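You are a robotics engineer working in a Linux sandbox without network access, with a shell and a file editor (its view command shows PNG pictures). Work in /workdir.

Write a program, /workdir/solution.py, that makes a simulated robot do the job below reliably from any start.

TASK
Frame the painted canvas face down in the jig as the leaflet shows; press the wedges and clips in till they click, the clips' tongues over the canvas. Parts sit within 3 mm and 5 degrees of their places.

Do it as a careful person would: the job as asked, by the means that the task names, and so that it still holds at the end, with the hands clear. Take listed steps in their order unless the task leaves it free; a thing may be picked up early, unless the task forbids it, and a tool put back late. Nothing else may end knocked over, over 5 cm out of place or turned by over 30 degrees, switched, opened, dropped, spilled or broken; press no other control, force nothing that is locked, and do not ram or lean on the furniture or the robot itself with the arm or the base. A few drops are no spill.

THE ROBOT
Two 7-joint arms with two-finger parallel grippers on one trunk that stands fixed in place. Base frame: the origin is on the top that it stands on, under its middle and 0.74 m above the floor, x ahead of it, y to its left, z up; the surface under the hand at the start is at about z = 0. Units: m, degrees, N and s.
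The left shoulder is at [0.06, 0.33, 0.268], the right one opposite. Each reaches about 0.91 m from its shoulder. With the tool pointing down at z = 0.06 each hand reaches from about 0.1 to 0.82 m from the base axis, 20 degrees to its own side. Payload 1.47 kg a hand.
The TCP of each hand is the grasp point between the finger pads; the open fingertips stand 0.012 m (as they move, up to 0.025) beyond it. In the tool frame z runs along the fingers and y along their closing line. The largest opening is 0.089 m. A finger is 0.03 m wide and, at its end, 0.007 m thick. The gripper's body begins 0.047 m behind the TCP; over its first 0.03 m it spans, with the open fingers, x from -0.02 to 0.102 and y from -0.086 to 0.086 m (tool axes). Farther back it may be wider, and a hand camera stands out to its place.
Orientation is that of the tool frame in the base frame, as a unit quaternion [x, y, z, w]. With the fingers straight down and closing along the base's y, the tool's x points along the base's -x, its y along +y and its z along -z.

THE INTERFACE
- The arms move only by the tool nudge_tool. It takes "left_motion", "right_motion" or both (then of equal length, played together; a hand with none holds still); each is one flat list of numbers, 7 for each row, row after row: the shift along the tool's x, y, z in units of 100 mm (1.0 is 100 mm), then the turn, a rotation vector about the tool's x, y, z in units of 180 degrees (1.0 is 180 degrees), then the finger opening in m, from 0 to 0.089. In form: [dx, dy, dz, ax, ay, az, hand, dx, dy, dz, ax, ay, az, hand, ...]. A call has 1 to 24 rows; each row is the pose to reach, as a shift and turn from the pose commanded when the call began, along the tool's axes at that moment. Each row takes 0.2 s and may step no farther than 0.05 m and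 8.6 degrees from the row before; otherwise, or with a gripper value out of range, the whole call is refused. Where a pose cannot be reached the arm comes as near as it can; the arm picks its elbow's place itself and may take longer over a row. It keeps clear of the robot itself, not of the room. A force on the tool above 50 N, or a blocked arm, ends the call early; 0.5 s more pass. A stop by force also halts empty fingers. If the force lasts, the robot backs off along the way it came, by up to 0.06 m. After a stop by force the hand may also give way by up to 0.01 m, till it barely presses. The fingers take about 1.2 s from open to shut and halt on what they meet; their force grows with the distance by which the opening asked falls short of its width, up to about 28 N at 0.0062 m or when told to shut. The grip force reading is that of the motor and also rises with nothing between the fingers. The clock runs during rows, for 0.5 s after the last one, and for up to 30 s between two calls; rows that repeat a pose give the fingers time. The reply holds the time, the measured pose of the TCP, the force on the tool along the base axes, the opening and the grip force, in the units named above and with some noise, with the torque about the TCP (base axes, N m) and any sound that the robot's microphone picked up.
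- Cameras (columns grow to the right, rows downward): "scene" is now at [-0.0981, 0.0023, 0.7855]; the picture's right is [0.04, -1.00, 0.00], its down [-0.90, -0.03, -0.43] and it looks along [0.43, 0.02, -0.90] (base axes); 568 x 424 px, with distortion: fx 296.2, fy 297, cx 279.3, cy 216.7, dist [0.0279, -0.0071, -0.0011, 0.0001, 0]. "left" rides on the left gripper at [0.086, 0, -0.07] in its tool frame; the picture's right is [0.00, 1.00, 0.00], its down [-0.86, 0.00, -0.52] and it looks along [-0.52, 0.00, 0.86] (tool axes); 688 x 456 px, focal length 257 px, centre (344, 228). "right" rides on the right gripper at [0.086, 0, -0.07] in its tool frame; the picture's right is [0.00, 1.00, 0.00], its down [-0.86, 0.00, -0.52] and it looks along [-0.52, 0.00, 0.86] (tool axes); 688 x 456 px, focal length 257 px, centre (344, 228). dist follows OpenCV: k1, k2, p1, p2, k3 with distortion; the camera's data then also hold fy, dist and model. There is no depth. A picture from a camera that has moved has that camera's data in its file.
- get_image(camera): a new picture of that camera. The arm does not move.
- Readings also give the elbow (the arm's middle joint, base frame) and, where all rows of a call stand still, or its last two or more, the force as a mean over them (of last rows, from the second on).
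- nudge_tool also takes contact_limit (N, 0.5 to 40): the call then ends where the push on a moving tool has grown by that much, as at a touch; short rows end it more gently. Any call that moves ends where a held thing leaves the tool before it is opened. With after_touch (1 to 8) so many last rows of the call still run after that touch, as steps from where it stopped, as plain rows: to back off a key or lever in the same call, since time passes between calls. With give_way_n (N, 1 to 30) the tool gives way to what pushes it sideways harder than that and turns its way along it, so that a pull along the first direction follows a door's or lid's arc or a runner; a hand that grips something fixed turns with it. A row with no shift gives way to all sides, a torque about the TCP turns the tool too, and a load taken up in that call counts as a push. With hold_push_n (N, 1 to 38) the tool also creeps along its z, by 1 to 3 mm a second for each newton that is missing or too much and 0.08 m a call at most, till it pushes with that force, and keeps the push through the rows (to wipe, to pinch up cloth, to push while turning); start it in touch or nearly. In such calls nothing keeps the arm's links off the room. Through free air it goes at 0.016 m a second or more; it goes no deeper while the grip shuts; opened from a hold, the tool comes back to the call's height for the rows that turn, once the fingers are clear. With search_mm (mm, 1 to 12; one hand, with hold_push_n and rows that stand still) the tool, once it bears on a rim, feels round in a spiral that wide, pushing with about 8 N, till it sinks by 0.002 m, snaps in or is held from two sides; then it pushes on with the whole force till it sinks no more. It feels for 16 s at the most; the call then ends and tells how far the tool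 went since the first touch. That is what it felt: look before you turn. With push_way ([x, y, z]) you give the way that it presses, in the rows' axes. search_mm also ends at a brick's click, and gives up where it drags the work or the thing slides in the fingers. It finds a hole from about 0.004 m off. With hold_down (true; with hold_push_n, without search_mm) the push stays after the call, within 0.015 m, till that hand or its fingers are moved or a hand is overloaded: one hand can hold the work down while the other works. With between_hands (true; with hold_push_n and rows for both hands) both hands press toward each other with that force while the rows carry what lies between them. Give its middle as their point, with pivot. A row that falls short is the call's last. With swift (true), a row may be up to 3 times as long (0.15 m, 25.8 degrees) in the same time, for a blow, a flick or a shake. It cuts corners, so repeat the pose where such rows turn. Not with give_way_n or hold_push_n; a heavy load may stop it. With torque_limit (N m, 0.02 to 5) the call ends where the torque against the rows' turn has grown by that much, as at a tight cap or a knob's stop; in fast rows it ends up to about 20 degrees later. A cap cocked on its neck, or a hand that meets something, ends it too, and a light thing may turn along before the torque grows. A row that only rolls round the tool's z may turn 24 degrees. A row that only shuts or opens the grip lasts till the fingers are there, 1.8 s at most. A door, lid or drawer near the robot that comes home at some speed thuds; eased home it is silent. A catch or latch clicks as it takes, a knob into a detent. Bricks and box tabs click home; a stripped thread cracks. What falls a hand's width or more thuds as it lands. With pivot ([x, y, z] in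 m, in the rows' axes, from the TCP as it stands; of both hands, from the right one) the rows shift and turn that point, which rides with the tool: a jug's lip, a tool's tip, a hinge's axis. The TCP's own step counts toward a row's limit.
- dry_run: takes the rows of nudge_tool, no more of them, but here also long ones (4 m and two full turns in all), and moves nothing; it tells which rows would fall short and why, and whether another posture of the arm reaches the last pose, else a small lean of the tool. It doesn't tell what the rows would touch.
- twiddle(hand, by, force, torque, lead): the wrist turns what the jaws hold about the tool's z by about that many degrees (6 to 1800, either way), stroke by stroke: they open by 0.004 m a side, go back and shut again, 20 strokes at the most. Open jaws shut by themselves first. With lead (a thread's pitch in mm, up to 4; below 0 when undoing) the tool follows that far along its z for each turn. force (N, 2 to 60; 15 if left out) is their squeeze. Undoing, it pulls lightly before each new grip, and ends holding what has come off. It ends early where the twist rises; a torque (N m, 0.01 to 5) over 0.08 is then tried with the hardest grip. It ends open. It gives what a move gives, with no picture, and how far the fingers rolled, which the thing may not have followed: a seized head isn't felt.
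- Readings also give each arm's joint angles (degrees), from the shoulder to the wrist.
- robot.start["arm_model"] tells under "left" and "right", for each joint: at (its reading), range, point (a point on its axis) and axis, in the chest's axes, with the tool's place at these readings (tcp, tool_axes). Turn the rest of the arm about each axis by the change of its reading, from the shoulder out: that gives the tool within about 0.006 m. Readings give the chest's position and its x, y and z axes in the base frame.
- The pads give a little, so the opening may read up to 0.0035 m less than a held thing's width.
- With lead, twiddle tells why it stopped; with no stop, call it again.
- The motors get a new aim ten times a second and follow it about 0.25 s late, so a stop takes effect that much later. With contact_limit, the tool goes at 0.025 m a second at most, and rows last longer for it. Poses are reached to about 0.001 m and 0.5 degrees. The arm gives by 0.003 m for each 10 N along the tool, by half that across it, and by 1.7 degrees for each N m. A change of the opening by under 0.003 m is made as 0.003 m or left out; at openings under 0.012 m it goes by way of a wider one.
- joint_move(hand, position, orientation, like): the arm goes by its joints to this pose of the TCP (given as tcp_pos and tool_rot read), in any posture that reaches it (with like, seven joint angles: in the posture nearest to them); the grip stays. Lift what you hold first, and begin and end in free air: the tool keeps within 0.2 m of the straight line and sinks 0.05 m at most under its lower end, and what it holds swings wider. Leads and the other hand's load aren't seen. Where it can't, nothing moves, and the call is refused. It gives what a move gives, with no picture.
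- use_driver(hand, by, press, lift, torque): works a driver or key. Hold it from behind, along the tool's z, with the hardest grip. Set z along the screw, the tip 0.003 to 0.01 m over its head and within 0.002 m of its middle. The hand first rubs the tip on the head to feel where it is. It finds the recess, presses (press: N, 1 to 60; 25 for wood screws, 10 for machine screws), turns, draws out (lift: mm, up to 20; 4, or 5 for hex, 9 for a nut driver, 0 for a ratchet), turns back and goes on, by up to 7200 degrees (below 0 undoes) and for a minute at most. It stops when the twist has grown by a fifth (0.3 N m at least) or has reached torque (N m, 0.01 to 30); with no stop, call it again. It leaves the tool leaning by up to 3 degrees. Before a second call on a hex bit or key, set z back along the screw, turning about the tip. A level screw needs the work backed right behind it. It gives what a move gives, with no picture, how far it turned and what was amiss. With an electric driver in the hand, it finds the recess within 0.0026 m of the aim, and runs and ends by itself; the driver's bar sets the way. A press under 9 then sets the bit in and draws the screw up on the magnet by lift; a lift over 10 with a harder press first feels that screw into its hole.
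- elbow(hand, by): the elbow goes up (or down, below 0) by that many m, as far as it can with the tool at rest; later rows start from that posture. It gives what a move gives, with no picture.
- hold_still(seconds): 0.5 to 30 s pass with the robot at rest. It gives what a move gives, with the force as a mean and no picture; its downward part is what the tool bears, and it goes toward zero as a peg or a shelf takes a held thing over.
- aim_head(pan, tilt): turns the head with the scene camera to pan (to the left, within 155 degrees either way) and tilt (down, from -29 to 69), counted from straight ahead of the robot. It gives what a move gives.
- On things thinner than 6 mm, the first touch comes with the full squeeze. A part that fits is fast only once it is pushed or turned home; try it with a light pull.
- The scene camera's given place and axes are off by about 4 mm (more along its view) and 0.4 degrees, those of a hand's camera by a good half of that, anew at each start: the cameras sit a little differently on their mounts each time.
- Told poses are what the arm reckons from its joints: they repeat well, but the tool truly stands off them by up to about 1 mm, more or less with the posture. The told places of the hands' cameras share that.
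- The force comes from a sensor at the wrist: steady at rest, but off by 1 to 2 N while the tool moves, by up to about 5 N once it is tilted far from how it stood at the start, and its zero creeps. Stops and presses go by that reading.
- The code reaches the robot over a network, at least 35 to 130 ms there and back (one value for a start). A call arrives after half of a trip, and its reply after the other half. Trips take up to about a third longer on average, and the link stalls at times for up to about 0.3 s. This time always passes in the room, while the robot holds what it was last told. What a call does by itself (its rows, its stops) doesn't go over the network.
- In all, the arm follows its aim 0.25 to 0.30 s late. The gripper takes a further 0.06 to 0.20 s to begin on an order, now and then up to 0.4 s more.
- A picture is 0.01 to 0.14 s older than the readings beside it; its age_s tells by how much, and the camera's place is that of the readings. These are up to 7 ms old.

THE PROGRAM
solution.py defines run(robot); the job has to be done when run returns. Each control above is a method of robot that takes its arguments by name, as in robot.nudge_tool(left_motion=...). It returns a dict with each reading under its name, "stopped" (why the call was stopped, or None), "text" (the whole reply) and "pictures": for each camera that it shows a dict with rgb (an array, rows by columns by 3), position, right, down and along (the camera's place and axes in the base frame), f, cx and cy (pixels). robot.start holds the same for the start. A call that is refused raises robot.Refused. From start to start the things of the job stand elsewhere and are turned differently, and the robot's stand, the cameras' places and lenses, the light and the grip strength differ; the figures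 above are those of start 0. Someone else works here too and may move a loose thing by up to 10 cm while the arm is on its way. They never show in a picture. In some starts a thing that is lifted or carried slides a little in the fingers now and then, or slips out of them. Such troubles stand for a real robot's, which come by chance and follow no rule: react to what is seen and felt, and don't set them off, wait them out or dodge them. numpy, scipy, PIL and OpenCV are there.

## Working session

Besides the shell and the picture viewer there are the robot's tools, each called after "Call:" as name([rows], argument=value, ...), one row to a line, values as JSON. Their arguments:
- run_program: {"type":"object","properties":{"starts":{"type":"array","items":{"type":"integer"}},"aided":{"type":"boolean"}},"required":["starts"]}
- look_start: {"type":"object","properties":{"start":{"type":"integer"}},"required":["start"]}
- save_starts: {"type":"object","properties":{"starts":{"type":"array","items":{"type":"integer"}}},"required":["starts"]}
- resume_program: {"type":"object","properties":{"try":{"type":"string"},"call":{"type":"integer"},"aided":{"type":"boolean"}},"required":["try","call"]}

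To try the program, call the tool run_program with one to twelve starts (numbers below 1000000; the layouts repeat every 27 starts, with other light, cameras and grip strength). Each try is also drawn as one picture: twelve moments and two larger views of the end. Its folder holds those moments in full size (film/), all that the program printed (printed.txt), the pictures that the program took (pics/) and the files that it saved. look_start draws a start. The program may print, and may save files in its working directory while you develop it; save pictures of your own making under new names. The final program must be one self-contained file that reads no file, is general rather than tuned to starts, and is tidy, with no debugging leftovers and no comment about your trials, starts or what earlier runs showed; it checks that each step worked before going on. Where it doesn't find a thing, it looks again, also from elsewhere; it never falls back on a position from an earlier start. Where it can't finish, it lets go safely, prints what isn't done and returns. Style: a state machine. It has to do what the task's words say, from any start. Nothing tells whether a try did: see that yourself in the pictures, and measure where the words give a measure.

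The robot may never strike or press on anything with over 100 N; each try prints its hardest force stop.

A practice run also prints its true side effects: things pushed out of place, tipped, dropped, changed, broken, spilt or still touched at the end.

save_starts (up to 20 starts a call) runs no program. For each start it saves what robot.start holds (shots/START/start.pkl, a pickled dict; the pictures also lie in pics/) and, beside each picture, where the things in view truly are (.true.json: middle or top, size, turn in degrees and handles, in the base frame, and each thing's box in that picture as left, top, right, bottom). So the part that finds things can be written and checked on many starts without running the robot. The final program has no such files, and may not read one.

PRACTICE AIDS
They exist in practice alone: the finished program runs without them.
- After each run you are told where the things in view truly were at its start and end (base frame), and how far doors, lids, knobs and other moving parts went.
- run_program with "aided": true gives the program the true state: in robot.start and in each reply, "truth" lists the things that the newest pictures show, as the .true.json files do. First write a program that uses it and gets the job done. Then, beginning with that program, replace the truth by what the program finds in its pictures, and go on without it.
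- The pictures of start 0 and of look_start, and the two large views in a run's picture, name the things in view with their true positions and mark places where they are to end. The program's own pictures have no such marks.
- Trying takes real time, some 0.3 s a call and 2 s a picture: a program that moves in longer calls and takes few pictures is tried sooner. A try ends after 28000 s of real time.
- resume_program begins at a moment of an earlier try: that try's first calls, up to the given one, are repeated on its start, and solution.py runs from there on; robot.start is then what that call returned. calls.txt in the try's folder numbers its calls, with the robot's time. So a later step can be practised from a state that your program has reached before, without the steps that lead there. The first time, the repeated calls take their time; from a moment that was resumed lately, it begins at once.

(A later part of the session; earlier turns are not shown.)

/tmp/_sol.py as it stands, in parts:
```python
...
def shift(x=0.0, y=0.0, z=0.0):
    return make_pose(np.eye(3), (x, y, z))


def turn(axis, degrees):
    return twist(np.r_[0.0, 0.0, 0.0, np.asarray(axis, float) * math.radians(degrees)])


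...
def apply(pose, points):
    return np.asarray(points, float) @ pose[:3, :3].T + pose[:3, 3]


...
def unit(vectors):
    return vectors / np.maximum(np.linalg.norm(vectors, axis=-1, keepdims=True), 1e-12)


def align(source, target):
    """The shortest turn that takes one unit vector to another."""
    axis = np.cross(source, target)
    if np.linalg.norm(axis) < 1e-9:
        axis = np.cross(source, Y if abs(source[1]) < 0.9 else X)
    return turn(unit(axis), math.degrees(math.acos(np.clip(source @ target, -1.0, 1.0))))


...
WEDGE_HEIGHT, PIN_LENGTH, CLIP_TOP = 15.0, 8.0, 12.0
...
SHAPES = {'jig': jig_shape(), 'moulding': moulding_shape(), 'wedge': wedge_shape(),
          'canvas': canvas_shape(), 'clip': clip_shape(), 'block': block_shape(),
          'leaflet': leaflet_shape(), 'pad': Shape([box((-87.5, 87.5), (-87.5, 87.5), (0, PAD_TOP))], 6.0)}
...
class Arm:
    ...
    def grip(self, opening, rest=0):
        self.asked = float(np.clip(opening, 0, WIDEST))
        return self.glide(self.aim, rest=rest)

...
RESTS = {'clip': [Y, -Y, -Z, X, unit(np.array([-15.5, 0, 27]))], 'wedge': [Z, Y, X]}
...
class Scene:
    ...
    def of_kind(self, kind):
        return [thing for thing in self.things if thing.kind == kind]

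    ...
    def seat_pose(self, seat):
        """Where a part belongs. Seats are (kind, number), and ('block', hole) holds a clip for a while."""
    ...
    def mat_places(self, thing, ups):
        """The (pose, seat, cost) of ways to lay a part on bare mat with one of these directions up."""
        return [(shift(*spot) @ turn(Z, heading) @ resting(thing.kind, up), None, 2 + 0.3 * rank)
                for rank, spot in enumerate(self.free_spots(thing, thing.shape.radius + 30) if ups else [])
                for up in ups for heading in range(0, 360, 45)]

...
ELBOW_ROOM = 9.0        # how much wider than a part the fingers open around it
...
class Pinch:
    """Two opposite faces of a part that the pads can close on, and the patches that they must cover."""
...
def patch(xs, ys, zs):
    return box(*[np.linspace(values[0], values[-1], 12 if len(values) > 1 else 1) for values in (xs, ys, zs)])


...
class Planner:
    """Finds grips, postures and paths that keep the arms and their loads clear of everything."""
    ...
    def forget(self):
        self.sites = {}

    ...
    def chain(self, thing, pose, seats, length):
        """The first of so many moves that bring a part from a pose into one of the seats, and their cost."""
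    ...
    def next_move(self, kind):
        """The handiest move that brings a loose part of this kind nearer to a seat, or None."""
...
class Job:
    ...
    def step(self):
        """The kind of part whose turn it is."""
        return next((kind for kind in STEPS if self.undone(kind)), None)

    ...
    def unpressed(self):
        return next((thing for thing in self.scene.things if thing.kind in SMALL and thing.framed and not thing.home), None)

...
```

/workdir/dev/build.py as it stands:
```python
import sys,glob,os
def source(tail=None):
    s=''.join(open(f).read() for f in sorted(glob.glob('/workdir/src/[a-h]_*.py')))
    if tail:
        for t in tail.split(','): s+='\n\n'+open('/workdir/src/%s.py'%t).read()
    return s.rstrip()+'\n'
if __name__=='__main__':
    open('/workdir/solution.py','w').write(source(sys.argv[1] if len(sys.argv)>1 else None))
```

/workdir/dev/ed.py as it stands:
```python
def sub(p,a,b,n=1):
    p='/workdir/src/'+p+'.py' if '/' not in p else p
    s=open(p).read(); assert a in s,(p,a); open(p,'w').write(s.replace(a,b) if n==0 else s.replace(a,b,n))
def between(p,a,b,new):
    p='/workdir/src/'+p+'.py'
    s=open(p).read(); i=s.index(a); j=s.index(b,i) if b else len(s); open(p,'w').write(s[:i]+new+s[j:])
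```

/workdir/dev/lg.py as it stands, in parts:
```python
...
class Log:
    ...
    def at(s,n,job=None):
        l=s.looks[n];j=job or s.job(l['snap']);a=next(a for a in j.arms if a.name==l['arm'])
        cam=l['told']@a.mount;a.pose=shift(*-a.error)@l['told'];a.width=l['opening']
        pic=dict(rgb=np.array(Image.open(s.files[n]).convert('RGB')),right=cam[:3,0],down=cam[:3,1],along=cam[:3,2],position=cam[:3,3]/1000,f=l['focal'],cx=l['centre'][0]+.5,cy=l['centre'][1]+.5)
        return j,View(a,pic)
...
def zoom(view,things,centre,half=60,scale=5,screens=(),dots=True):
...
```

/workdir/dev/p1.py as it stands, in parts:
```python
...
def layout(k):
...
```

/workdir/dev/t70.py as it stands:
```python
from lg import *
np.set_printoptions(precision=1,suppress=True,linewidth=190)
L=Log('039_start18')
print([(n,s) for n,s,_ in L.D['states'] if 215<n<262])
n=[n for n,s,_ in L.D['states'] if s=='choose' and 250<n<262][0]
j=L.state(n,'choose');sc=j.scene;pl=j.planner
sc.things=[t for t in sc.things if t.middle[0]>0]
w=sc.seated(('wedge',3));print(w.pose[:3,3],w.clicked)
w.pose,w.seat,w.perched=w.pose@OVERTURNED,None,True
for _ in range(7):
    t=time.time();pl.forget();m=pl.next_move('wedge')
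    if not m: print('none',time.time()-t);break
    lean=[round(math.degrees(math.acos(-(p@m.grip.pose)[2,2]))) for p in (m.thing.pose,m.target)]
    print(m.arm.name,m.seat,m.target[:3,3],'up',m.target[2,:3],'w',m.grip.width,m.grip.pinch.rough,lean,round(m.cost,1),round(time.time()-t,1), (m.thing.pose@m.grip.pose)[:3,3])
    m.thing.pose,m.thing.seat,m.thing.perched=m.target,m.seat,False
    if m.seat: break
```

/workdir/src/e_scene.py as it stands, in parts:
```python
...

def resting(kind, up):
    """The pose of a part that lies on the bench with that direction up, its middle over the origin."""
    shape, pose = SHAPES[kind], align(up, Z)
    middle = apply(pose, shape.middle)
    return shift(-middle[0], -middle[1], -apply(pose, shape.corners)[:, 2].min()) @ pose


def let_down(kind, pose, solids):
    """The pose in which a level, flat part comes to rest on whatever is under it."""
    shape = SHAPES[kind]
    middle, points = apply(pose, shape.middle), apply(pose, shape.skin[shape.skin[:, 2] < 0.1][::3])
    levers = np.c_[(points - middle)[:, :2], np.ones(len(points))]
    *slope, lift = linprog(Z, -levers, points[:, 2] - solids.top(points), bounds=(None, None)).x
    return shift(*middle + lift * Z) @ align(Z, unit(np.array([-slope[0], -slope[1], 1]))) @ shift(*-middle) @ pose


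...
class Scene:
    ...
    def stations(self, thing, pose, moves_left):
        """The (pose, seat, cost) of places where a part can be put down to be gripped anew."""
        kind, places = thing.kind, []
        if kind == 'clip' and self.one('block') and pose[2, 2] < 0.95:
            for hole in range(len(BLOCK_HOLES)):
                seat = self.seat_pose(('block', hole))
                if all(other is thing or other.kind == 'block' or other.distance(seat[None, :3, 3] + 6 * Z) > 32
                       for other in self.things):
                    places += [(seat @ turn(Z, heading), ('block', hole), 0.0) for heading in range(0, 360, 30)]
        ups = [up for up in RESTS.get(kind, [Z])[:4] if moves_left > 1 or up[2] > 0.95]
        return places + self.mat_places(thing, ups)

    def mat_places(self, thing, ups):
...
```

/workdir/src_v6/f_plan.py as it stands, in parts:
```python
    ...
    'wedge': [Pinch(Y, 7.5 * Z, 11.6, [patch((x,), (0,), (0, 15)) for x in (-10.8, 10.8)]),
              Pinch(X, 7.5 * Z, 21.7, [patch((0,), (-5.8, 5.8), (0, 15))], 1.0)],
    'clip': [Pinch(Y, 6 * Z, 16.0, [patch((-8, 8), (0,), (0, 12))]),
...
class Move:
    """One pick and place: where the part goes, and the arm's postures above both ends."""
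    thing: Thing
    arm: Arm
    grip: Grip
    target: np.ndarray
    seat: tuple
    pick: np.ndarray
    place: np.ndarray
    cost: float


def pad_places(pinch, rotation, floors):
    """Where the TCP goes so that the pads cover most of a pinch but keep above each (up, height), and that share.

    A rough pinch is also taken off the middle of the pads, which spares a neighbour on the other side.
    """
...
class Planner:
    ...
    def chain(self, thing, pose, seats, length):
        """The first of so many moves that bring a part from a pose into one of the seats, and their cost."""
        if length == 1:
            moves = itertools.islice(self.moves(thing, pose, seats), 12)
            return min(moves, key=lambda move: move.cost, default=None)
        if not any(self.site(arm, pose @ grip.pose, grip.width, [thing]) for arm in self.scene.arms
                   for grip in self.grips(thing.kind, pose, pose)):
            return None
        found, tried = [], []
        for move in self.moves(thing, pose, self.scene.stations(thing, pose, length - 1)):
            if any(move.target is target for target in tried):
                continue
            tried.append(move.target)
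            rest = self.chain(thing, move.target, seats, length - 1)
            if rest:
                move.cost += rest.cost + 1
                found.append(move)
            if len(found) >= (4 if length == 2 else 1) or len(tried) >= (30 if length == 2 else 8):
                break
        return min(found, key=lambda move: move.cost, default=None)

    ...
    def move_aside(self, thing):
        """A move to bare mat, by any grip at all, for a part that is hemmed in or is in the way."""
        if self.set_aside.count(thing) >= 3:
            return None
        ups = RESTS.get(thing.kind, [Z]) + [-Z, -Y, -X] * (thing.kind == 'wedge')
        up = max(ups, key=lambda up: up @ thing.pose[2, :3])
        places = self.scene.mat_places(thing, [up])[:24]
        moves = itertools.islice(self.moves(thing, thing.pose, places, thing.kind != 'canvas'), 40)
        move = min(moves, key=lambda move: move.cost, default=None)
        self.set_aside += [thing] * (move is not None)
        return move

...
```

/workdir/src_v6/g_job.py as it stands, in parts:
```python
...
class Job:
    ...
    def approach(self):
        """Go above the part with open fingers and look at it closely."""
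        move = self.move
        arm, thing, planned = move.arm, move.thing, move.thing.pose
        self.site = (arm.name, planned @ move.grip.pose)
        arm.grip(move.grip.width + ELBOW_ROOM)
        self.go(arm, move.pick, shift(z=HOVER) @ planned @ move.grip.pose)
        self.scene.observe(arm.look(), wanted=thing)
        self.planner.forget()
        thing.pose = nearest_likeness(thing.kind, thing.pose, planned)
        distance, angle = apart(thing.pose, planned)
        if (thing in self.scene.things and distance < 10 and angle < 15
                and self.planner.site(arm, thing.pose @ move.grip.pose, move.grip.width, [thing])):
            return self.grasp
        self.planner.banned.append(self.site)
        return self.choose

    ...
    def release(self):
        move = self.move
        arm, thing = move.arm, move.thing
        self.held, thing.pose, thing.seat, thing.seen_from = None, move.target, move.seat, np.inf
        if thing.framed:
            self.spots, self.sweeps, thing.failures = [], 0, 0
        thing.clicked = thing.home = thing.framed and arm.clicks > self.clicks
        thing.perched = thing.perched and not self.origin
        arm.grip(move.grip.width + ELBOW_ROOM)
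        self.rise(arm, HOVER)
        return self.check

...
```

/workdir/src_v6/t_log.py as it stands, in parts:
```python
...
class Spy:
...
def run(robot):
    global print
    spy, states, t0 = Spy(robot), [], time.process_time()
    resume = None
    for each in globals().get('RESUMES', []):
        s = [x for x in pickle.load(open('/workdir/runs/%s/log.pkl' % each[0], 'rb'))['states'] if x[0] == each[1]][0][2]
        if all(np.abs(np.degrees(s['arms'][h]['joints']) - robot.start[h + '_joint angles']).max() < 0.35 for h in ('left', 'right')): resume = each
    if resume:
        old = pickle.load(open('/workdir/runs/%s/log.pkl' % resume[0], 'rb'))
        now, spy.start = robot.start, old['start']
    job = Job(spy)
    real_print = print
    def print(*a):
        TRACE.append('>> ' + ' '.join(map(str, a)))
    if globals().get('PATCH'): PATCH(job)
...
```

View /tmp/a.png

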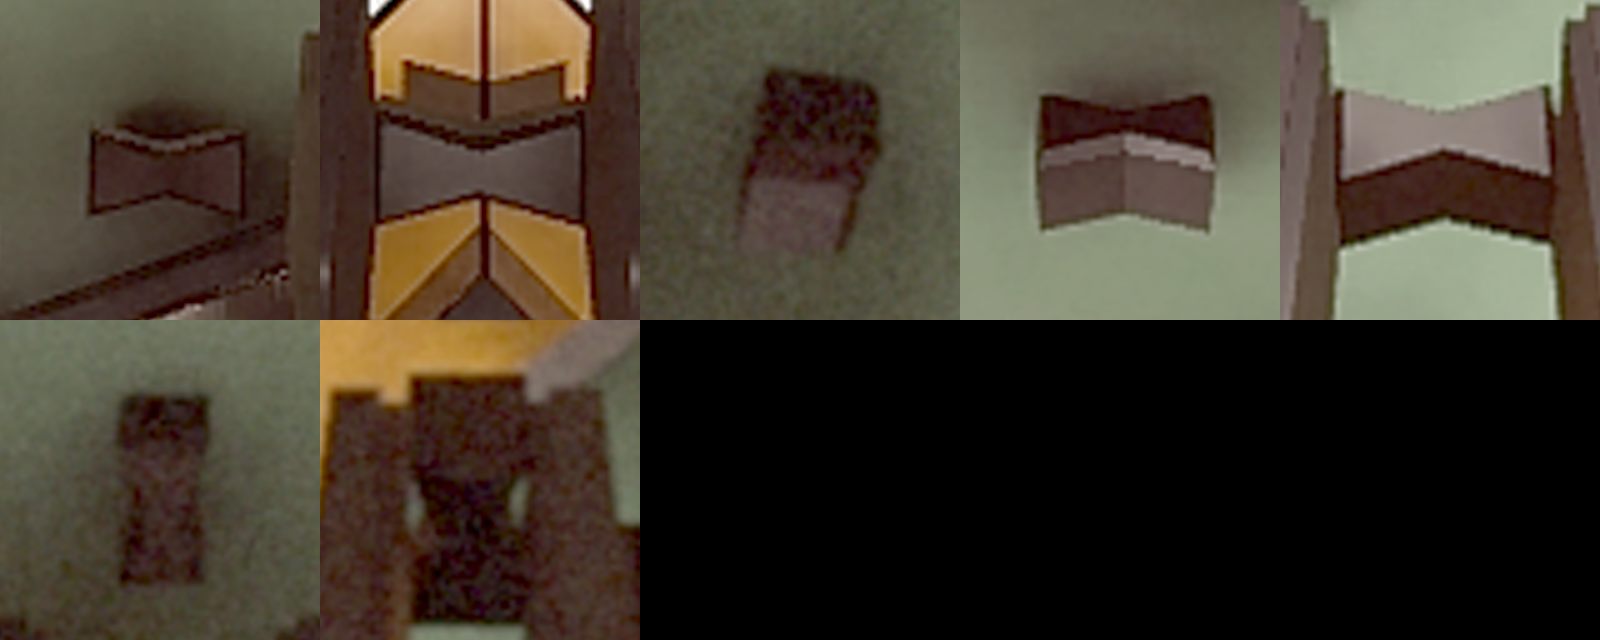

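```bash
cd /workdir/dev; python3 - <<'E'
from ed import *
between('e_scene','def resting(kind, up):','def let_down','''def laid_down(kind, pose):
    """The pose of a part that is turned as in the given one and lies on the bench, its middle over the origin."""
    corners, middle = apply(pose, SHAPES[kind].corners), apply(pose, SHAPES[kind].middle)
    return shift(-middle[0], -middle[1], -corners[:, 2].min()) @ pose


def resting(kind, up):
    return laid_down(kind, align(up, Z))


def nearest_rest(kind, pose):
    """The direction that points up once a part that is let go in this pose lies still."""
    return max(RESTS.get(kind, [Z]) + [-Z, -Y, -X] * (kind == 'wedge'), key=lambda up: up @ pose[2, :3])


def settled(kind, pose):
    """The pose in which a part comes to lie when it is let go on the mat."""
    level = align(pose[:3, :3] @ nearest_rest(kind, pose), Z) @ pose
    return shift(*apply(pose, SHAPES[kind].middle)[:2]) @ laid_down(kind, level)


''')
sub('e_scene','''        return places + self.mat_places(thing, ups)
''','''        if kind == 'wedge':     # it is too small to be rolled by a full quarter turn, but tips over by itself
            ups = [unit(up + 0.4 * pose[2, :3]) for up in ups]
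        return places + self.mat_places(thing, ups)
''')
sub('f_plan','''        ups = RESTS.get(thing.kind, [Z]) + [-Z, -Y, -X] * (thing.kind == 'wedge')
        up = max(ups, key=lambda up: up @ thing.pose[2, :3])
        places = self.scene.mat_places(thing, [up])[:24]
''','''        places = self.scene.mat_places(thing, [nearest_rest(thing.kind, thing.pose)])[:24]
''')
sub('f_plan','''    place: np.ndarray
    cost: float
''','''    place: np.ndarray
    cost: float

    @property
    def outcome(self):
        """Where the part lies after the move."""
        return self.target if self.seat else settled(self.thing.kind, self.target)
''')
sub('f_plan',"rest = self.chain(thing, move.target, seats, length - 1)","rest = self.chain(thing, move.outcome, seats, length - 1)")
sub('f_plan',"""(0, 15))], 1.0)],""","""(0, 15))], 1.0),
              Pinch(Z, 7.5 * Z, WEDGE_HEIGHT, [patch((-10.8, 10.8), (-5.8, 5.8), (7.5,))], 1.0)],""")
sub('g_job',"""        self.held, thing.pose, thing.seat, thing.seen_from = None, move.target, move.seat, np.inf
""","""        thing.perched = thing.perched and not self.origin
        thing.pose = move.target if thing.perched else move.outcome
        self.held, thing.seat, thing.seen_from = None, move.seat, np.inf
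""")
sub('g_job',"""        thing.perched = thing.perched and not self.origin
        arm.grip(move.grip.width + ELBOW_ROOM)""","""        arm.grip(move.grip.width + ELBOW_ROOM)""")
E
sed -i 's/m.thing.perched=m.target/m.thing.perched=m.outcome/' t70.py; python3 t70.py
cat > t74.py <<'E'
from p1 import *
rng=np.random.default_rng(1)
for k,xy in ((5,(120,-136)),(5,(300,130)),(16,(500,-300)),(4,(180,330))):
  for up in (Y,-Y,X,-Z):
    sc=layout(k);pl=Planner(sc)
    for n,t in enumerate(sc.of_kind('moulding')): t.pose,t.seat=sc.seat_pose(('moulding',n)),('moulding',n)
    ws=sc.of_kind('wedge')
    for n,t in enumerate(ws[1:]): t.pose,t.seat=sc.seat_pose(('wedge',n)),('wedge',n)
    w=ws[0];w.pose=shift(*xy)@turn(Z,rng.uniform(0,360))@resting('wedge',up);out=''
    for _ in range(7):
        t=time.time();pl.forget();m=pl.next_move('wedge')
        if not m: out+=' NONE';break
        lean=[round(math.degrees(math.acos(-(p@m.grip.pose)[2,2]))) for p in (m.thing.pose,m.target)]
        out+=' |%s %s w%.0f%s l%d,%d c%.0f t%.0f'%(m.arm.name[0],m.seat or m.target[2,:3].round(1),m.grip.width,'R'*m.grip.pinch.rough,*lean,m.cost,time.time()-t)
        w.pose,w.seat=m.outcome,m.seat
        if m.seat: break
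    print(k,xy,up,out,flush=True)
E
python3 t74.py
```

```text
[(219, 'choose'), (219, 'approach'), (224, 'grasp'), (227, 'carry'), (230, 'sight'), (231, 'feel'), (234, 'insert'), (237, 'sight'), (238, 'feel'), (241, 'insert'), (244, 'insert'), (247, 'insert'), (249, 'square'), (250, 'release'), (252, 'check'), (252, 'choose'), (252, 'press'), (259, 'choose'), (259, 'approach')]
[ 216.6 -189.7   19.3] False
left None [300.  80.  15.] up [ 0.  0. -1.] w 22.836020026936595 True [0, 0] 5.5 2.6 [ 216.6 -189.7   55. ]
right None [300.  80.  15.] up [ 0.  0. -1.] w 24.07871972643272 True [0, 0] 2.5 4.9 [300.   80.   26.2]
right None [300.  80.  15.] up [ 0.  0. -1.] w 24.07871972643272 True [0, 0] 2.5 4.7 [300.   80.   26.2]
none 3.9995248317718506
5 (120, -136) [0. 1. 0.]  |l [0.  0.4 0.9] w22 l13,55 c8 t1 |r ('wedge', 2) w12 l0,0 c1 t0
5 (120, -136) [-0. -1. -0.]  |r [ 0.  -0.4  0.9] w22 l13,55 c7 t1 |l ('wedge', 2) w12 l0,0 c1 t0
5 (120, -136) [1. 0. 0.]  |l [1. 0. 0.] w12R l0,0 c3 t5 |r [1. 0. 0.] w15R l0,0 c2 t4 |r [1. 0. 0.] w15R l0,0 c2 t4 NONE
5 (120, -136) [-0. -0. -1.]  |l [ 0.  0. -1.] w22R l0,0 c4 t5 |r [ 0.  0. -1.] w22R l0,0 c3 t4 |r [ 0.  0. -1.] w22R l0,0 c2 t3 NONE
5 (300, 130) [0. 1. 0.]  |l [0.  0.4 0.9] w22 l13,55 c7 t1 |r ('wedge', 2) w12 l0,0 c1 t0
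5 (300, 130) [-0. -1. -0.]  |l [ 0.  -0.4  0.9] w22 l13,55 c7 t1 |r ('wedge', 2) w12 l0,0 c1 t0
5 (300, 130) [1. 0. 0.]  |r [1. 0. 0.] w15R l0,0 c2 t5 |r [1. 0. 0.] w15R l0,0 c2 t4 |r [1. 0. 0.] w15R l0,0 c2 t3 NONE
5 (300, 130) [-0. -0. -1.]  |r [ 0.  0. -1.] w22R l0,0 c3 t4 |l [ 0.   0.9 -0.4] w22 l20,48 c13 t1 |r [0.  0.4 0.9] w22 l13,55 c8 t1 |l ('wedge', 2) w12 l0,0 c1 t0
16 (500, -300) [0. 1. 0.]  |r [0.  0.4 0.9] w22 l13,55 c7 t1 |r ('wedge', 3) w12 l0,0 c1 t0
16 (500, -300) [-0. -1. -0.]  |r [ 0.  -0.4  0.9] w22 l13,55 c7 t1 |r ('wedge', 3) w12 l0,0 c1 t0
16 (500, -300) [1. 0. 0.]  |r [1. 0. 0.] w15R l0,0 c2 t4 |l [1. 0. 0.] w15R l0,0 c2 t3 |l [1. 0. 0.] w15R l0,0 c2 t3 NONE
16 (500, -300) [-0. -0. -1.]  |r [ 0.   0.9 -0.4] w22 l20,48 c13 t1 |l [0.  0.4 0.9] w22 l13,55 c7 t1 |r ('wedge', 3) w12 l0,0 c1 t0
4 (180, 330) [0. 1. 0.]  |l [0.  0.4 0.9] w22 l63,5 c12 t2 |l ('wedge', 3) w22 l0,0 c4 t1
4 (180, 330) [-0. -1. -0.]  |l [ 0. -1.  0.] w22R l25,25 c9 t5 |l [ 0.  -0.4  0.9] w22 l13,55 c8 t2 |l ('wedge', 3) w22 l0,0 c2 t1
4 (180, 330) [1. 0. 0.]  |l [1. 0. 0.] w15R l25,25 c8 t8 |r [1. 0. 0.] w15R l0,0 c2 t3 |r [1. 0. 0.] w15R l0,0 c2 t3 NONE
4 (180, 330) [-0. -0. -1.]  |l [ 0.   0.9 -0.4] w22 l63,5 c19 t2 |l [0.  0.4 0.9] w22 l13,55 c8 t2 |l ('wedge', 3) w22 l0,0 c2 t1
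```

```bash
cd /workdir/dev; python3 - <<'E'
from ed import *
sub('e_scene','''        if kind == 'wedge':     # it is too small to be rolled by a full quarter turn, but tips over by itself
            ups = [unit(up + 0.4 * pose[2, :3]) for up in ups]
''','''        if kind == 'wedge':     # it is righted by way of its side, and tips over the last part of each quarter turn
            ups = [unit((Z if max(abs(pose[2, 1]), pose[2, 2]) > 0.7 else Y) + 0.4 * pose[2, :3])]
''')
E
python3 t70.py | tail -n +2; python3 t74.py
```

```text
[ 216.6 -189.7   19.3] False
left None [300.  80.  15.] up [ 0.  0. -1.] w 22.836020026936595 True [0, 0] 5.5 2.2 [ 216.6 -189.7   55. ]
right None [293.  80.  11.] up [ 0.   0.9 -0.4] w 21.7 False [20, 48] 14.2 4.8 [290.5  70.5  30. ]
right None [302.8  80.    1.7] up [-0.   0.4  0.9] w 21.7 False [13, 55] 7.8 1.8 [311.5  80.   29. ]
left ('wedge', 3) [ 216.6 -189.7   19.3] up [ 0. -0.  1.] w 21.7 False [0, 0] 2.0 0.6 [300.   80.   33.2]
5 (120, -136) [0. 1. 0.]  |l [0.  0.4 0.9] w22 l13,55 c8 t1 |r ('wedge', 2) w12 l0,0 c1 t0
5 (120, -136) [-0. -1. -0.]  |r [ 0.  -0.4  0.9] w22 l13,55 c7 t1 |l ('wedge', 2) w12 l0,0 c1 t0
5 (120, -136) [1. 0. 0.]  |l [1. 0. 0.] w12R l0,0 c3 t2 |l [ 0.4  0.9 -0. ] w15 l20,48 c14 t3 |l [-0.   0.4  0.9] w22 l13,55 c9 t1 |r ('wedge', 2) w12 l0,0 c1 t0
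5 (120, -136) [-0. -0. -1.]  |l [ 0.  0. -1.] w22R l0,0 c4 t2 |l [ 0.   0.9 -0.4] w22 l20,48 c13 t4 |r [0.  0.4 0.9] w22 l13,55 c8 t1 |l ('wedge', 2) w12 l0,0 c1 t0
5 (300, 130) [0. 1. 0.]  |l [0.  0.4 0.9] w22 l13,55 c7 t1 |r ('wedge', 2) w12 l0,0 c1 t0
5 (300, 130) [-0. -1. -0.]  |l [ 0.  -0.4  0.9] w22 l13,55 c7 t1 |r ('wedge', 2) w12 l0,0 c1 t0
5 (300, 130) [1. 0. 0.]  |l [ 0.4  0.9 -0. ] w15 l20,48 c14 t3 |l [-0.   0.4  0.9] w22 l13,55 c9 t1 |r ('wedge', 2) w12 l0,0 c1 t0
5 (300, 130) [-0. -0. -1.]  |l [ 0.   0.9 -0.4] w22 l20,48 c13 t3 |r [0.  0.4 0.9] w22 l13,55 c8 t1 |l ('wedge', 2) w12 l0,0 c1 t0
16 (500, -300) [0. 1. 0.]  |r [0.  0.4 0.9] w22 l13,55 c7 t1 |r ('wedge', 3) w12 l0,0 c1 t0
16 (500, -300) [-0. -1. -0.]  |r [ 0.  -0.4  0.9] w22 l13,55 c7 t1 |r ('wedge', 3) w12 l0,0 c1 t0
16 (500, -300) [1. 0. 0.]  |r [ 0.4  0.9 -0. ] w15 l20,48 c12 t3 |l [-0.   0.4  0.9] w22 l13,55 c7 t1 |r ('wedge', 3) w12 l0,0 c1 t0
16 (500, -300) [-0. -0. -1.]  |r [ 0.   0.9 -0.4] w22 l20,48 c13 t3 |l [0.  0.4 0.9] w22 l13,55 c7 t1 |r ('wedge', 3) w12 l0,0 c1 t0
4 (180, 330) [0. 1. 0.]  |l [0.  0.4 0.9] w22 l63,5 c12 t3 |l ('wedge', 3) w22 l0,0 c4 t1
4 (180, 330) [-0. -1. -0.]  |l [ 0. -1.  0.] w22R l25,25 c9 t5 |l [ 0.  -0.4  0.9] w22 l13,55 c8 t2 |l ('wedge', 3) w22 l0,0 c2 t1
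4 (180, 330) [1. 0. 0.]  |l [1. 0. 0.] w15R l25,25 c8 t5 |r [1. 0. 0.] w15R l0,0 c2 t1 |r [1. 0. 0.] w15R l0,0 c2 t1 NONE
4 (180, 330) [-0. -0. -1.]  |l [ 0.   0.9 -0.4] w22 l63,5 c19 t3 |l [0.  0.4 0.9] w22 l13,55 c8 t2 |l ('wedge', 3) w22 l0,0 c2 t1
```

```bash
cd /workdir/dev; python3 - <<'E'
from ed import *
sub('e_scene','''            ups = [unit((Z if max(abs(pose[2, 1]), pose[2, 2]) > 0.7 else Y) + 0.4 * pose[2, :3])]
''','''            ups = [unit(up + 0.4 * pose[2, :3]) for up in ([Z] if max(abs(pose[2, 1]), pose[2, 2]) > 0.7 else [Y, -Y])]
''')
E
python3 t74.py | grep "\[1. 0. 0.\]  "; cat > ../src/t_y.py <<'E'
def STOP(job,name): return job.troubles>12 or job.sweeps>1 or job.plans>90 or job.step()=='canvas' and not job.unpressed()
RESUMES=[('039_start18',219,'choose'),('039_start5',321,'choose')]
E
python3 build.py t_log,t_y; ls ../runs | tail -8; head -3 ../runs/039_start18/calls.txt; grep -n "^ *219\b\|^219" ../runs/039_start18/calls.txt | head
```

```text
5 (120, -136) [1. 0. 0.]  |r [ 0.4 -0.9 -0. ] w15 l45,23 c17 t2 |r [-0.  -0.4  0.9] w22 l13,55 c9 t1 |l ('wedge', 2) w12 l0,0 c1 t0
5 (300, 130) [1. 0. 0.]  |l [ 0.4  0.9 -0. ] w15 l20,48 c14 t2 |l [-0.   0.4  0.9] w22 l13,55 c9 t1 |r ('wedge', 2) w12 l0,0 c1 t0
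16 (500, -300) [1. 0. 0.]  |r [ 0.4  0.9 -0. ] w15 l20,48 c12 t2 |l [-0.   0.4  0.9] w22 l13,55 c7 t1 |r ('wedge', 3) w12 l0,0 c1 t0
4 (180, 330) [1. 0. 0.]  |l [ 0.4 -0.9 -0. ] w15 l63,5 c18 t4 |r [-0.  -0.4  0.9] w22 l13,55 c10 t2 |l ('wedge', 3) w22 l0,0 c2 t1
035_start23
036_start4
037_start19
038_start23
039_start11
039_start17
039_start18
039_start5
1 1.6 s nudge_tool
2 3.7 s nudge_tool
3 5.3 s nudge_tool
219:219 403.7 s nudge_tool
```

Call:
resume_program(try="039_start18", call=219, aided=true)

```text
start 18: the program ran to its end; ended at 668 s after 124 calls; force stops 0; side effects: none; picture: runs/040_start18/film.png
truly, at the start (base frame, m): frame molding middle [0.274, 0.095, 0.009], turned -176.0 degrees; frame molding middle [0.315, 0.158, 0.009], turned 180.0 degrees; frame molding middle [0.357, -0.289, 0.009], turned 1.0 degrees; frame molding middle [0.278, -0.383, 0.009], turned -2.0 degrees; painted canvas middle [0.374, -0.545, 0.013], turned -81.0 degrees; corner wedge middle [0.177, 0.151, 0.008], turned 78.0 degrees; canvas clip middle [0.133, 0.232, 0.008], turned -104.0 degrees; corner wedge middle [0.304, 0.257, 0.008], turned 43.0 degrees; canvas clip middle [0.094, 0.155, 0.008], turned 168.0 degrees; corner wedge middle [0.549, 0.122, 0.008], turned -62.0 degrees; canvas clip middle [0.301, 0.381, 0.008], turned -38.0 degrees; corner wedge middle [0.331, 0.21, 0.008], turned -83.0 degrees; canvas clip middle [0.576, 0.214, 0.008], turned 64.0 degrees; framing leaflet middle [0.606, -0.165, 0.133], turned -91.0 degrees; clip block middle [0.35, 0.32, 0.007], turned -90.0 degrees
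truly, at the end (base frame, m): frame molding middle [0.305, -0.012, 0.021], turned -180.0 degrees; frame molding middle [0.394, -0.1, 0.021], turned 90.0 degrees; frame molding middle [0.305, -0.189, 0.021], turned 0.0 degrees; frame molding middle [0.216, -0.101, 0.021], turned -90.0 degrees; painted canvas middle [0.374, -0.545, 0.013], turned -81.0 degrees; corner wedge middle [0.216, -0.011, 0.027], turned -180.0 degrees; canvas clip middle [0.133, 0.232, 0.008], turned -104.0 degrees; corner wedge middle [0.216, -0.19, 0.027], turned 90.0 degrees; canvas clip middle [0.094, 0.155, 0.008], turned 168.0 degrees; corner wedge middle [0.394, -0.189, 0.027], turned 180.0 degrees; canvas clip middle [0.301, 0.381, 0.008], turned -38.0 degrees; corner wedge middle [0.394, -0.011, 0.027], turned -90.0 degrees; canvas clip middle [0.576, 0.214, 0.008], turned 64.0 degrees; felt pad middle [0.374, -0.545, 0.002], turned -81.0 degrees; framing leaflet middle [0.606, -0.165, 0.133], turned -91.0 degrees
Trouble: the wedge is not in the fingers
calls 343 looks 18 cpu 53 troubles 3
```

```bash
cd /workdir/dev; ./ts.sh '040*'; grep -E "^(>>|== (approach|search|press))|snap" ../runs/040_start18/trace.txt | cut -c1-150
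```

```text
040_start18  |219 we(443,-186)>we3 l22 c5.4 t1 t2 t3 t4 t5 t6 t7 !wedge is not in the fingers |269 we(-92,-296)>we3 r22 c7.0 S2 |285 we(216,-192)>mat l24 c6.4 |301 we(299,80)>mat r22 c8.0 |318 we(305,80)>we3 l22 c2.0 
>> resumed ('039_start18', 219, 'choose')
== approach @219 cpu1 wedge [ 443. -186.    7.]->('wedge', 3) left w22 cost5.4
>> held wedge [ 0.03  0.06  0.01 -0.01  0.   -0.  ] 0.76 err [ 0.37 -0.18  0.22]
>> feel -0.3 [0.2 0.2 2. ]
>> gap wedge ('wedge', 3) 0 9.9 4.9 [0.2 0.7 1.7]
>> held wedge [-0.02 -0.05 -0.01 -0.01  0.   -0.  ] 0.82 err [0.19 0.33 0.25]
>> feel 0.0 [0.5 0.4 1.6]
>> gap wedge ('wedge', 3) 1 9.5 4.9 [0.3 0.7 1.7]
>> gap wedge ('wedge', 3) 2 9.8 4.9 [0.5 0.5 1.9]
>> gap wedge ('wedge', 3) 3 9.7 4.9 [0.2 0.6 1.6]
>> gap wedge ('wedge', 3) 4 9.6 4.9 [0.3 0.5 1.4]
>> held wedge [ 0.01 -0.03 -0.   -0.02  0.    0.  ] 0.73 err [ 0.04 -0.33  0.31]
>> feel -0.1 [0.5 0.  1.4]
>> gap wedge ('wedge', 3) 5 9.5 4.9 [0.2 0.5 1.4]
>> gap wedge ('wedge', 3) 6 9.7 4.9 [0.2 0.4 1.9]
>> gap wedge ('wedge', 3) 7 9.8 4.9 [0.3 0.6 1.7]
>> Trouble: the wedge is not in the fingers
== approach @269 cpu3 wedge [ -92. -296.    8.]->('wedge', 3) right w22 cost7.0
== search @275 cpu4
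== search @277 cpu23
== approach @285 cpu44 wedge [ 216. -192.   34.]->[295.  75.] left w24 cost6.4
>> held wedge [0. 0. 0. 0. 0. 0.] 1.0 err [ 0.42 -0.29  0.3 ]
>> put True [ 0.18 -0.   -1.29 -0.    3.63 -0.  ] 0.9
== approach @301 cpu48 wedge [299.  80.   6.]->[303.  80.] right w22 cost8.0
>> held wedge [-0.    0.39 -0.25 -0.02 -0.   -0.01] 0.76 err [-0.6   0.96 -0.72]
>> put True [ -0.03   1.34  -2.34  -0.13  33.96 176.34] 0.7
== approach @318 cpu50 wedge [305.  80.   8.]->('wedge', 3) left w22 cost2.0
>> held wedge [-0.    0.19  0.16  0.01  0.   -0.  ] 0.62 err [ 0.42 -0.29  0.3 ]
>> feel 0.2 [ 0.3 -1.   0.7]
>> gap wedge ('wedge', 3) 0 1.6 2.2 [ 0.2 -0.4  0.8]
>> square [-1.29 -0.66 -0.  ] [1.  0.3 0.3] None
== press @338 cpu51
>> touch 1.4
342 t666 nudge l hold=24.0 push=[3.6703271500255483e-09, -1.3362103351205666e-09, 1.0] p[ 216.7 -190.8   58.8] F[-2.6 10.8 24.2] w0.0  {'heard': 'snap
>> 24.0 -0.0 [-2.6 10.8 24.2] 1
```

```bash
cd /workdir/dev; grep -B9 -A12 "not in the fingers" ../runs/040_start18/trace.txt | cut -c1-190
```

```text
261 t481 joint l  p[ 221.6 -188.    70.8] F[0.7 0.1 1.5] w22.1  
262 t484 nudge l cont=8.0 p[ 222.1 -188.2   63.4] F[0.2 0.4 1.9] w22.1 TOUCH 
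>> gap wedge ('wedge', 3) 6 9.7 4.9 [0.2 0.4 1.9]
263 t485 nudge l  p[ 221.6 -187.6   83.6] F[0.1 0.2 1.1] w22.1  
== insert @263 cpu3
264 t486 joint l  p[ 219.8 -185.1   70.7] F[0.4 0.5 1.1] w22.1  
265 t490 nudge l cont=8.0 p[ 220.4 -185.7   63.5] F[0.3 0.6 1.7] w22.1 TOUCH 
>> gap wedge ('wedge', 3) 7 9.8 4.9 [0.3 0.6 1.7]
266 t491 nudge l  p[ 220.2 -185.3   84.3] F[0.3 0.5 1. ] w0.0 stopped in row 3 (left hand): the held thing left the tool; the commanded pose is now the measured one 
>> Trouble: the wedge is not in the fingers
== recover @266 cpu3
267 t492 nudge l  p[ 220.3 -185.1   84.1] F[0.3 0.5 1. ] w30.7  
268 t493 nudge l  p[ 219.6 -184.8  110.4] F[0.1 0.2 1.1] w30.7  
269 look left
== choose @269 cpu3
== approach @269 cpu3 wedge [ -92. -296.    8.]->('wedge', 3) right w22 cost7.0
270 t496 nudge r  p[ 299.6 -618.5  329.3] F[-0.5  0.5  0.6] w30.7  
271 t498 joint l  p[367.7 202.6 220.8] F[ 0.5 -0.1  1. ] w30.7  
272 t500 joint l  p[299.5 620.5 330.5] F[-0.4 -0.4  0.1] w30.7  
273 t503 joint r  p[ -84.  -410.3  144.2] F[ 0.  -0.4  0.1] w30.7  
274 t504 joint r  p[ -95.6 -295.4   81.9] F[ 0.  -0.3  0.3] w30.7  
275 look right
```

Call:
resume_program(try="039_start5", call=321)

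```text
start 5: the program crashed; ended at 610 s after 0 calls; force stops 0; side effects: none; picture: runs/041_start5/film.png
truly, at the start (base frame, m): frame molding middle [0.328, 0.068, 0.009], turned 167.0 degrees; frame molding middle [0.326, 0.146, 0.009], turned -179.0 degrees; frame molding middle [0.326, -0.285, 0.009], turned 4.0 degrees; frame molding middle [0.292, -0.351, 0.009], turned 3.0 degrees; painted canvas middle [0.232, -0.545, 0.013], turned -58.0 degrees; corner wedge middle [0.228, 0.2, 0.008], turned -21.0 degrees; canvas clip middle [0.468, 0.006, 0.008], turned -41.0 degrees; corner wedge middle [0.166, 0.184, 0.008], turned -26.0 degrees; canvas clip middle [0.207, 0.292, 0.008], turned -22.0 degrees; canvas clip middle [0.485, 0.364, 0.008], turned -3.0 degrees; corner wedge middle [0.207, 0.38, 0.008], turned 171.0 degrees; canvas clip middle [0.471, 0.187, 0.008], turned -109.0 degrees; framing leaflet middle [0.608, -0.119, 0.133], turned -92.0 degrees; clip block middle [0.35, 0.32, 0.007], turned -90.0 degrees
truly, at the end (base frame, m): 
Traceback (most recent call last):
  File "solution.py", line 2312, in run
    job = Job(spy)
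  File "solution.py", line 1788, in __init__
    self.arms = [Arm(robot, name) for name in ('right', 'left')]
                 ~~~^^^^^^^^^^^^^
  File "solution.py", line 702, in __init__
    self.mount = inverse(self.pose) @ camera_pose(start['pictures'][name])
                                                  ~~~~~~~~~~~~~~~~~^^^^^^
KeyError: 'right'
```

```bash
cd /workdir/dev; cat > ../src/t_y.py <<'E'
def STOP(job,name):
    job.scene.things=[t for t in job.scene.things if t.middle[0]>-30]
    return job.troubles>12 or job.sweeps>1 or job.plans>90 or job.step()=='canvas' and not job.unpressed()
RESUMES=[('039_start18',252,'choose')]
E
sed -i 's/.max() < 0.35 for h/.max() < 1.0 for h/' ../src/t_log.py; python3 build.py t_log,t_y
```

```text
(no output)
```

Call:
resume_program(try="039_start18", call=252)

```text
start 18: the program ran to its end; ended at 484 s after 7 calls; force stops 0; side effects: none; picture: runs/042_start18/film.png
truly, at the start (base frame, m): frame molding middle [0.274, 0.095, 0.009], turned -176.0 degrees; frame molding middle [0.315, 0.158, 0.009], turned 180.0 degrees; frame molding middle [0.357, -0.289, 0.009], turned 1.0 degrees; frame molding middle [0.278, -0.383, 0.009], turned -2.0 degrees; painted canvas middle [0.374, -0.545, 0.013], turned -81.0 degrees; corner wedge middle [0.177, 0.151, 0.008], turned 78.0 degrees; canvas clip middle [0.133, 0.232, 0.008], turned -104.0 degrees; corner wedge middle [0.304, 0.257, 0.008], turned 43.0 degrees; canvas clip middle [0.094, 0.155, 0.008], turned 168.0 degrees; corner wedge middle [0.549, 0.122, 0.008], turned -62.0 degrees; canvas clip middle [0.301, 0.381, 0.008], turned -38.0 degrees; corner wedge middle [0.331, 0.21, 0.008], turned -83.0 degrees; canvas clip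 middle [0.576, 0.214, 0.008], turned 64.0 degrees; framing leaflet middle [0.606, -0.165, 0.133], turned -91.0 degrees; clip block middle [0.35, 0.32, 0.007], turned -90.0 degrees
truly, at the end (base frame, m): frame molding middle [0.305, -0.012, 0.021], turned -180.0 degrees; frame molding middle [0.394, -0.1, 0.021], turned 90.0 degrees; frame molding middle [0.305, -0.189, 0.021], turned 0.0 degrees; frame molding middle [0.217, -0.101, 0.021], turned -90.0 degrees; painted canvas middle [0.374, -0.545, 0.013], turned -81.0 degrees; corner wedge middle [0.216, -0.011, 0.027], turned -180.0 degrees; canvas clip middle [0.133, 0.232, 0.008], turned -104.0 degrees; corner wedge middle [0.217, -0.19, 0.027], turned 0.0 degrees; canvas clip middle [0.094, 0.155, 0.008], turned 168.0 degrees; corner wedge middle [0.394, -0.189, 0.027], turned 180.0 degrees; canvas clip middle [0.301, 0.381, 0.008], turned -38.0 degrees; corner wedge middle [0.394, -0.011, 0.027], turned -90.0 degrees; canvas clip middle [0.576, 0.214, 0.008], turned 64.0 degrees; felt pad middle [0.374, -0.545, 0.002], turned -81.0 degrees; framing leaflet middle [0.606, -0.165, 0.133], turned -91.0 degrees

calls 259 looks 0 cpu 2 troubles 2
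```

```bash
cd /workdir/dev; grep -E "^(>>|== (approach|search|press))|snap" ../runs/042_start18/trace.txt | cut -c1-150
```

```text
>> resumed ('039_start18', 252, 'choose')
== press @252 cpu0
>> touch 0.2
>> 24.0 -0.1 [-3.8 11.6 24.8] 0
>> 32.0 -0.1 [-3.5 15.3 31.6] 0
>> 38.0 -0.2 [-4.7 18.8 37.9] 0
```

```bash
cd /workdir/dev; python3 - <<'E'
from lg import *
L=Log('039_start18');print([(n,s,x.get('upset')) for n,s,x in L.D['states'] if s=='choose'][6:14])
L=Log('042_start18');print([(n,s,x.get('upset'),[(t['clicked'],t['home']) for t in x['things'] if t['kind']=='wedge']) for n,s,x in L.D['states']])
E
tail -12 ../runs/042_start18/trace.txt | cut -c1-150
```

```text
[(137, 'choose', None), (157, 'choose', None), (162, 'choose', None), (174, 'choose', None), (191, 'choose', None), (196, 'choose', None), (214, 'choose', None), (219, 'choose', None)]
[(252, 'choose', False, [(True, True), (False, False), (False, False), (True, True), (True, True)]), (252, 'press', False, [(True, True), (False, False), (True, True), (True, True)]), (259, 'choose', False, [(True, True), (False, np.True_), (True, True), (True, True)]), (259, 'choose', False, [(True, True), (False, np.True_), (True, True), (True, True)])]
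253 t469 nudge l  p[ 222.8 -183.7  106.9] F[0.4 0.5 1.3] w0.0  
254 t471 joint l  p[ 216.9 -189.7   75.4] F[ 0.3 -0.3  0.2] w0.0  
255 t475 nudge l cont=2.0 p[ 216.9 -189.6   59. ] F[-0.1 -0.1  0.8] w0.0 TOUCH 
>> touch 0.2
256 t478 nudge l hold=24.0 push=[1.3362104575852458e-09, 3.6703270275608684e-09, 1.0] p[ 217.3 -190.7   58.7] F[-3.8 11.6 24.8] w0.0  
>> 24.0 -0.1 [-3.8 11.6 24.8] 0
257 t480 nudge l hold=32.0 push=[1.3362104575852458e-09, 3.6703270275608684e-09, 1.0] p[ 217.4 -190.8   58.7] F[-3.5 15.3 31.6] w0.0  
>> 32.0 -0.1 [-3.5 15.3 31.6] 0
258 t482 nudge l hold=38.0 push=[1.3362104575852458e-09, 3.6703270275608684e-09, 1.0] p[ 217.6 -190.9   58.6] F[-4.7 18.8 37.9] w0.0  
>> 38.0 -0.2 [-4.7 18.8 37.9] 0
259 t484 nudge l  p[ 217.1 -189.7   98.4] F[ 0.1 -0.4  0.1] w0.0  
== choose @259 cpu2
```

```bash
cd /workdir/dev; sed -i 's/^    job.scene.things=\[t for/    job.scene.upset=True\n    job.scene.things=[t for/' ../src/t_y.py; python3 build.py t_log,t_y
```

```text
(no output)
```

Call:
resume_program(try="039_start18", call=252)

```text
start 18: the program ran to its end; ended at 894 s after 151 calls; force stops 0; side effects: none; picture: runs/043_start18/film.png
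truly, at the start (base frame, m): frame molding middle [0.274, 0.095, 0.009], turned -176.0 degrees; frame molding middle [0.315, 0.158, 0.009], turned 180.0 degrees; frame molding middle [0.357, -0.289, 0.009], turned 1.0 degrees; frame molding middle [0.278, -0.383, 0.009], turned -2.0 degrees; painted canvas middle [0.374, -0.545, 0.013], turned -81.0 degrees; corner wedge middle [0.177, 0.151, 0.008], turned 78.0 degrees; canvas clip middle [0.133, 0.232, 0.008], turned -104.0 degrees; corner wedge middle [0.304, 0.257, 0.008], turned 43.0 degrees; canvas clip middle [0.094, 0.155, 0.008], turned 168.0 degrees; corner wedge middle [0.549, 0.122, 0.008], turned -62.0 degrees; canvas clip middle [0.301, 0.381, 0.008], turned -38.0 degrees; corner wedge middle [0.331, 0.21, 0.008], turned -83.0 degrees; canvas clip middle [0.576, 0.214, 0.008], turned 64.0 degrees; framing leaflet middle [0.606, -0.165, 0.133], turned -91.0 degrees; clip block middle [0.35, 0.32, 0.007], turned -90.0 degrees
truly, at the end (base frame, m): frame molding middle [0.3, -0.012, 0.024], turned -179.0 degrees; frame molding middle [0.39, -0.1, 0.021], turned 91.0 degrees; frame molding middle [0.303, -0.189, 0.024], turned 0.0 degrees; frame molding middle [0.212, -0.101, 0.025], turned -89.0 degrees; painted canvas middle [0.374, -0.545, 0.013], turned -81.0 degrees; corner wedge middle [0.211, -0.012, 0.033], turned -180.0 degrees; canvas clip middle [0.133, 0.232, 0.008], turned -104.0 degrees; corner wedge middle [0.214, -0.19, 0.033], turned 2.0 degrees; canvas clip middle [0.094, 0.155, 0.008], turned 168.0 degrees; corner wedge middle [0.392, -0.189, 0.027], turned -180.0 degrees; canvas clip middle [0.301, 0.381, 0.008], turned -38.0 degrees; corner wedge middle [0.389, -0.011,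 0.027], turned -89.0 degrees; canvas clip middle [0.576, 0.214, 0.008], turned 64.0 degrees; framing leaflet middle [0.606, -0.165, 0.133], turned -91.0 degrees; clip block middle [0.35, 0.32, 0.007], turned -90.0 degrees
Trouble: the wedge sinks in without a click, so it is upside down
Trouble: the wedge is not in the fingers
Trouble: the wedge is not in the fingers
Trouble: the wedge is not in the fingers
Trouble: the wedge is not in the fingers
calls 403 looks 56 cpu 225 troubles 7
```

```bash
cd /workdir/dev; grep -E "^(>>|== (approach|search|press))|snap" ../runs/043_start18/trace.txt | cut -c1-150
```

```text
>> resumed ('039_start18', 252, 'choose')
== press @252 cpu0
>> touch 0.2
>> 24.0 -0.1 [-2.4 11.  24.3] 0
>> 32.0 -0.1 [-3.5 15.2 31.5] 0
>> 38.0 -0.2 [-4.6 18.7 38. ] 0
>> Trouble: the wedge sinks in without a click, so it is upside down
== approach @260 cpu5 wedge [ 217. -190.   27.]->[300.  80.] left w23 cost5.5
>> Trouble: the wedge is not in the fingers
== search @271 cpu6
== search @278 cpu24
== approach @284 cpu40 wedge [ 390. -186.   38.]->[360.  88.] left w20 cost5.0
>> Trouble: the wedge is not in the fingers
== search @293 cpu42
== search @299 cpu58
== search @303 cpu58
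== search @305 cpu58
== search @307 cpu58
== search @309 cpu58
== approach @315 cpu82 wedge [ 294. -475.   12.]->[300.  88.] right w18 cost7.4
>> Trouble: the wedge is not in the fingers
== search @324 cpu82
== approach @330 cpu104 wedge [ 327. -470.    8.]->[292.  80.] right w17 cost6.8
== search @333 cpu104
== search @339 cpu122
== search @341 cpu122
== search @343 cpu122
== search @345 cpu123
== search @352 cpu142
== search @359 cpu160
== approach @365 cpu181 wedge [388. -13.  37.]->[300.  80.] right w24 cost5.0
>> Trouble: the wedge is not in the fingers
== search @374 cpu183
== search @380 cpu203
== search @382 cpu203
== search @386 cpu204
== search @388 cpu205
== search @390 cpu206
== search @392 cpu206
== search @394 cpu207
== search @396 cpu207
```

```bash
cd /workdir/dev; sed -n '/== approach @260/,/== search @278/p' ../runs/043_start18/trace.txt | cut -c1-190; python3 - <<'E'
from lg import *
L=Log('043_start18');ns=[n for n in L.looks if n<300];print(ns)
ims=[]
for n in ns[:8]:
    j,v=L.at(n);ims.append(zoom(v,[],np.array([216,-190,28.]),66,3))
cv2.imwrite('/tmp/a.png',np.concatenate([np.concatenate(ims[i:i+4],axis=1) for i in range(0,8,4)]))
E
```

```text
== approach @260 cpu5 wedge [ 217. -190.   27.]->[300.  80.] left w23 cost5.5
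261 t489 nudge l  p[ 217.  -189.2  110.2] F[ 0.2 -0.6  0. ] w32.0  
262 t493 joint l  p[ 303.7 -114.3   93.5] F[ 0.  -0.5  0.2] w32.0  
263 t495 joint l  p[ 216.9 -190.   103.6] F[ 0.4 -0.3 -0.1] w32.0  
264 look left
== grasp @264 cpu6
265 t497 nudge l  p[ 215.5 -190.7   88.3] F[ 0.3 -0.3  0. ] w32.0  
266 t500 nudge l cont=3.0 p[ 216.5 -190.    55.1] F[ 0.3 -0.6  0.3] w32.0  
267 t502 nudge l  p[ 216.6 -190.1   55.3] F[ 0.7 -0.5  0.5] w22.8  
== carry @267 cpu6
268 t504 nudge l  p[ 216.7 -189.7   85.4] F[ 0.4 -0.5  0.2] w0.0 stopped in row 3 (left hand): the held thing left the tool; the commanded pose is now the measured one 
>> Trouble: the wedge is not in the fingers
== recover @268 cpu6
269 t505 nudge l  p[ 216.8 -189.9   85.6] F[-0.1 -0.4  0.2] w32.0  
270 t506 nudge l  p[ 216.8 -189.8  110.2] F[ 0.3 -0.6  0.2] w32.0  
271 look left
== choose @271 cpu6
== search @271 cpu6
272 t508 joint l  p[ 209.5 -189.4  144.4] F[ 0.1 -0.4  0. ] w32.0  
273 look left
274 t510 joint l  p[ 231.4 -163.4  141.2] F[0.3 0.1 0.7] w32.0  
275 look left
276 t515 joint l  p[ 282.  -161.4  141.2] F[0.2 0.  0.4] w32.0  
277 t517 joint l  p[ 200.5 -163.   141.3] F[ 0.3 -0.3  0.3] w32.0  
278 look left
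== choose @278 cpu24
== search @278 cpu24
[264, 271, 273, 275, 278, 280, 282, 284, 287, 293, 295, 297, 299]
```

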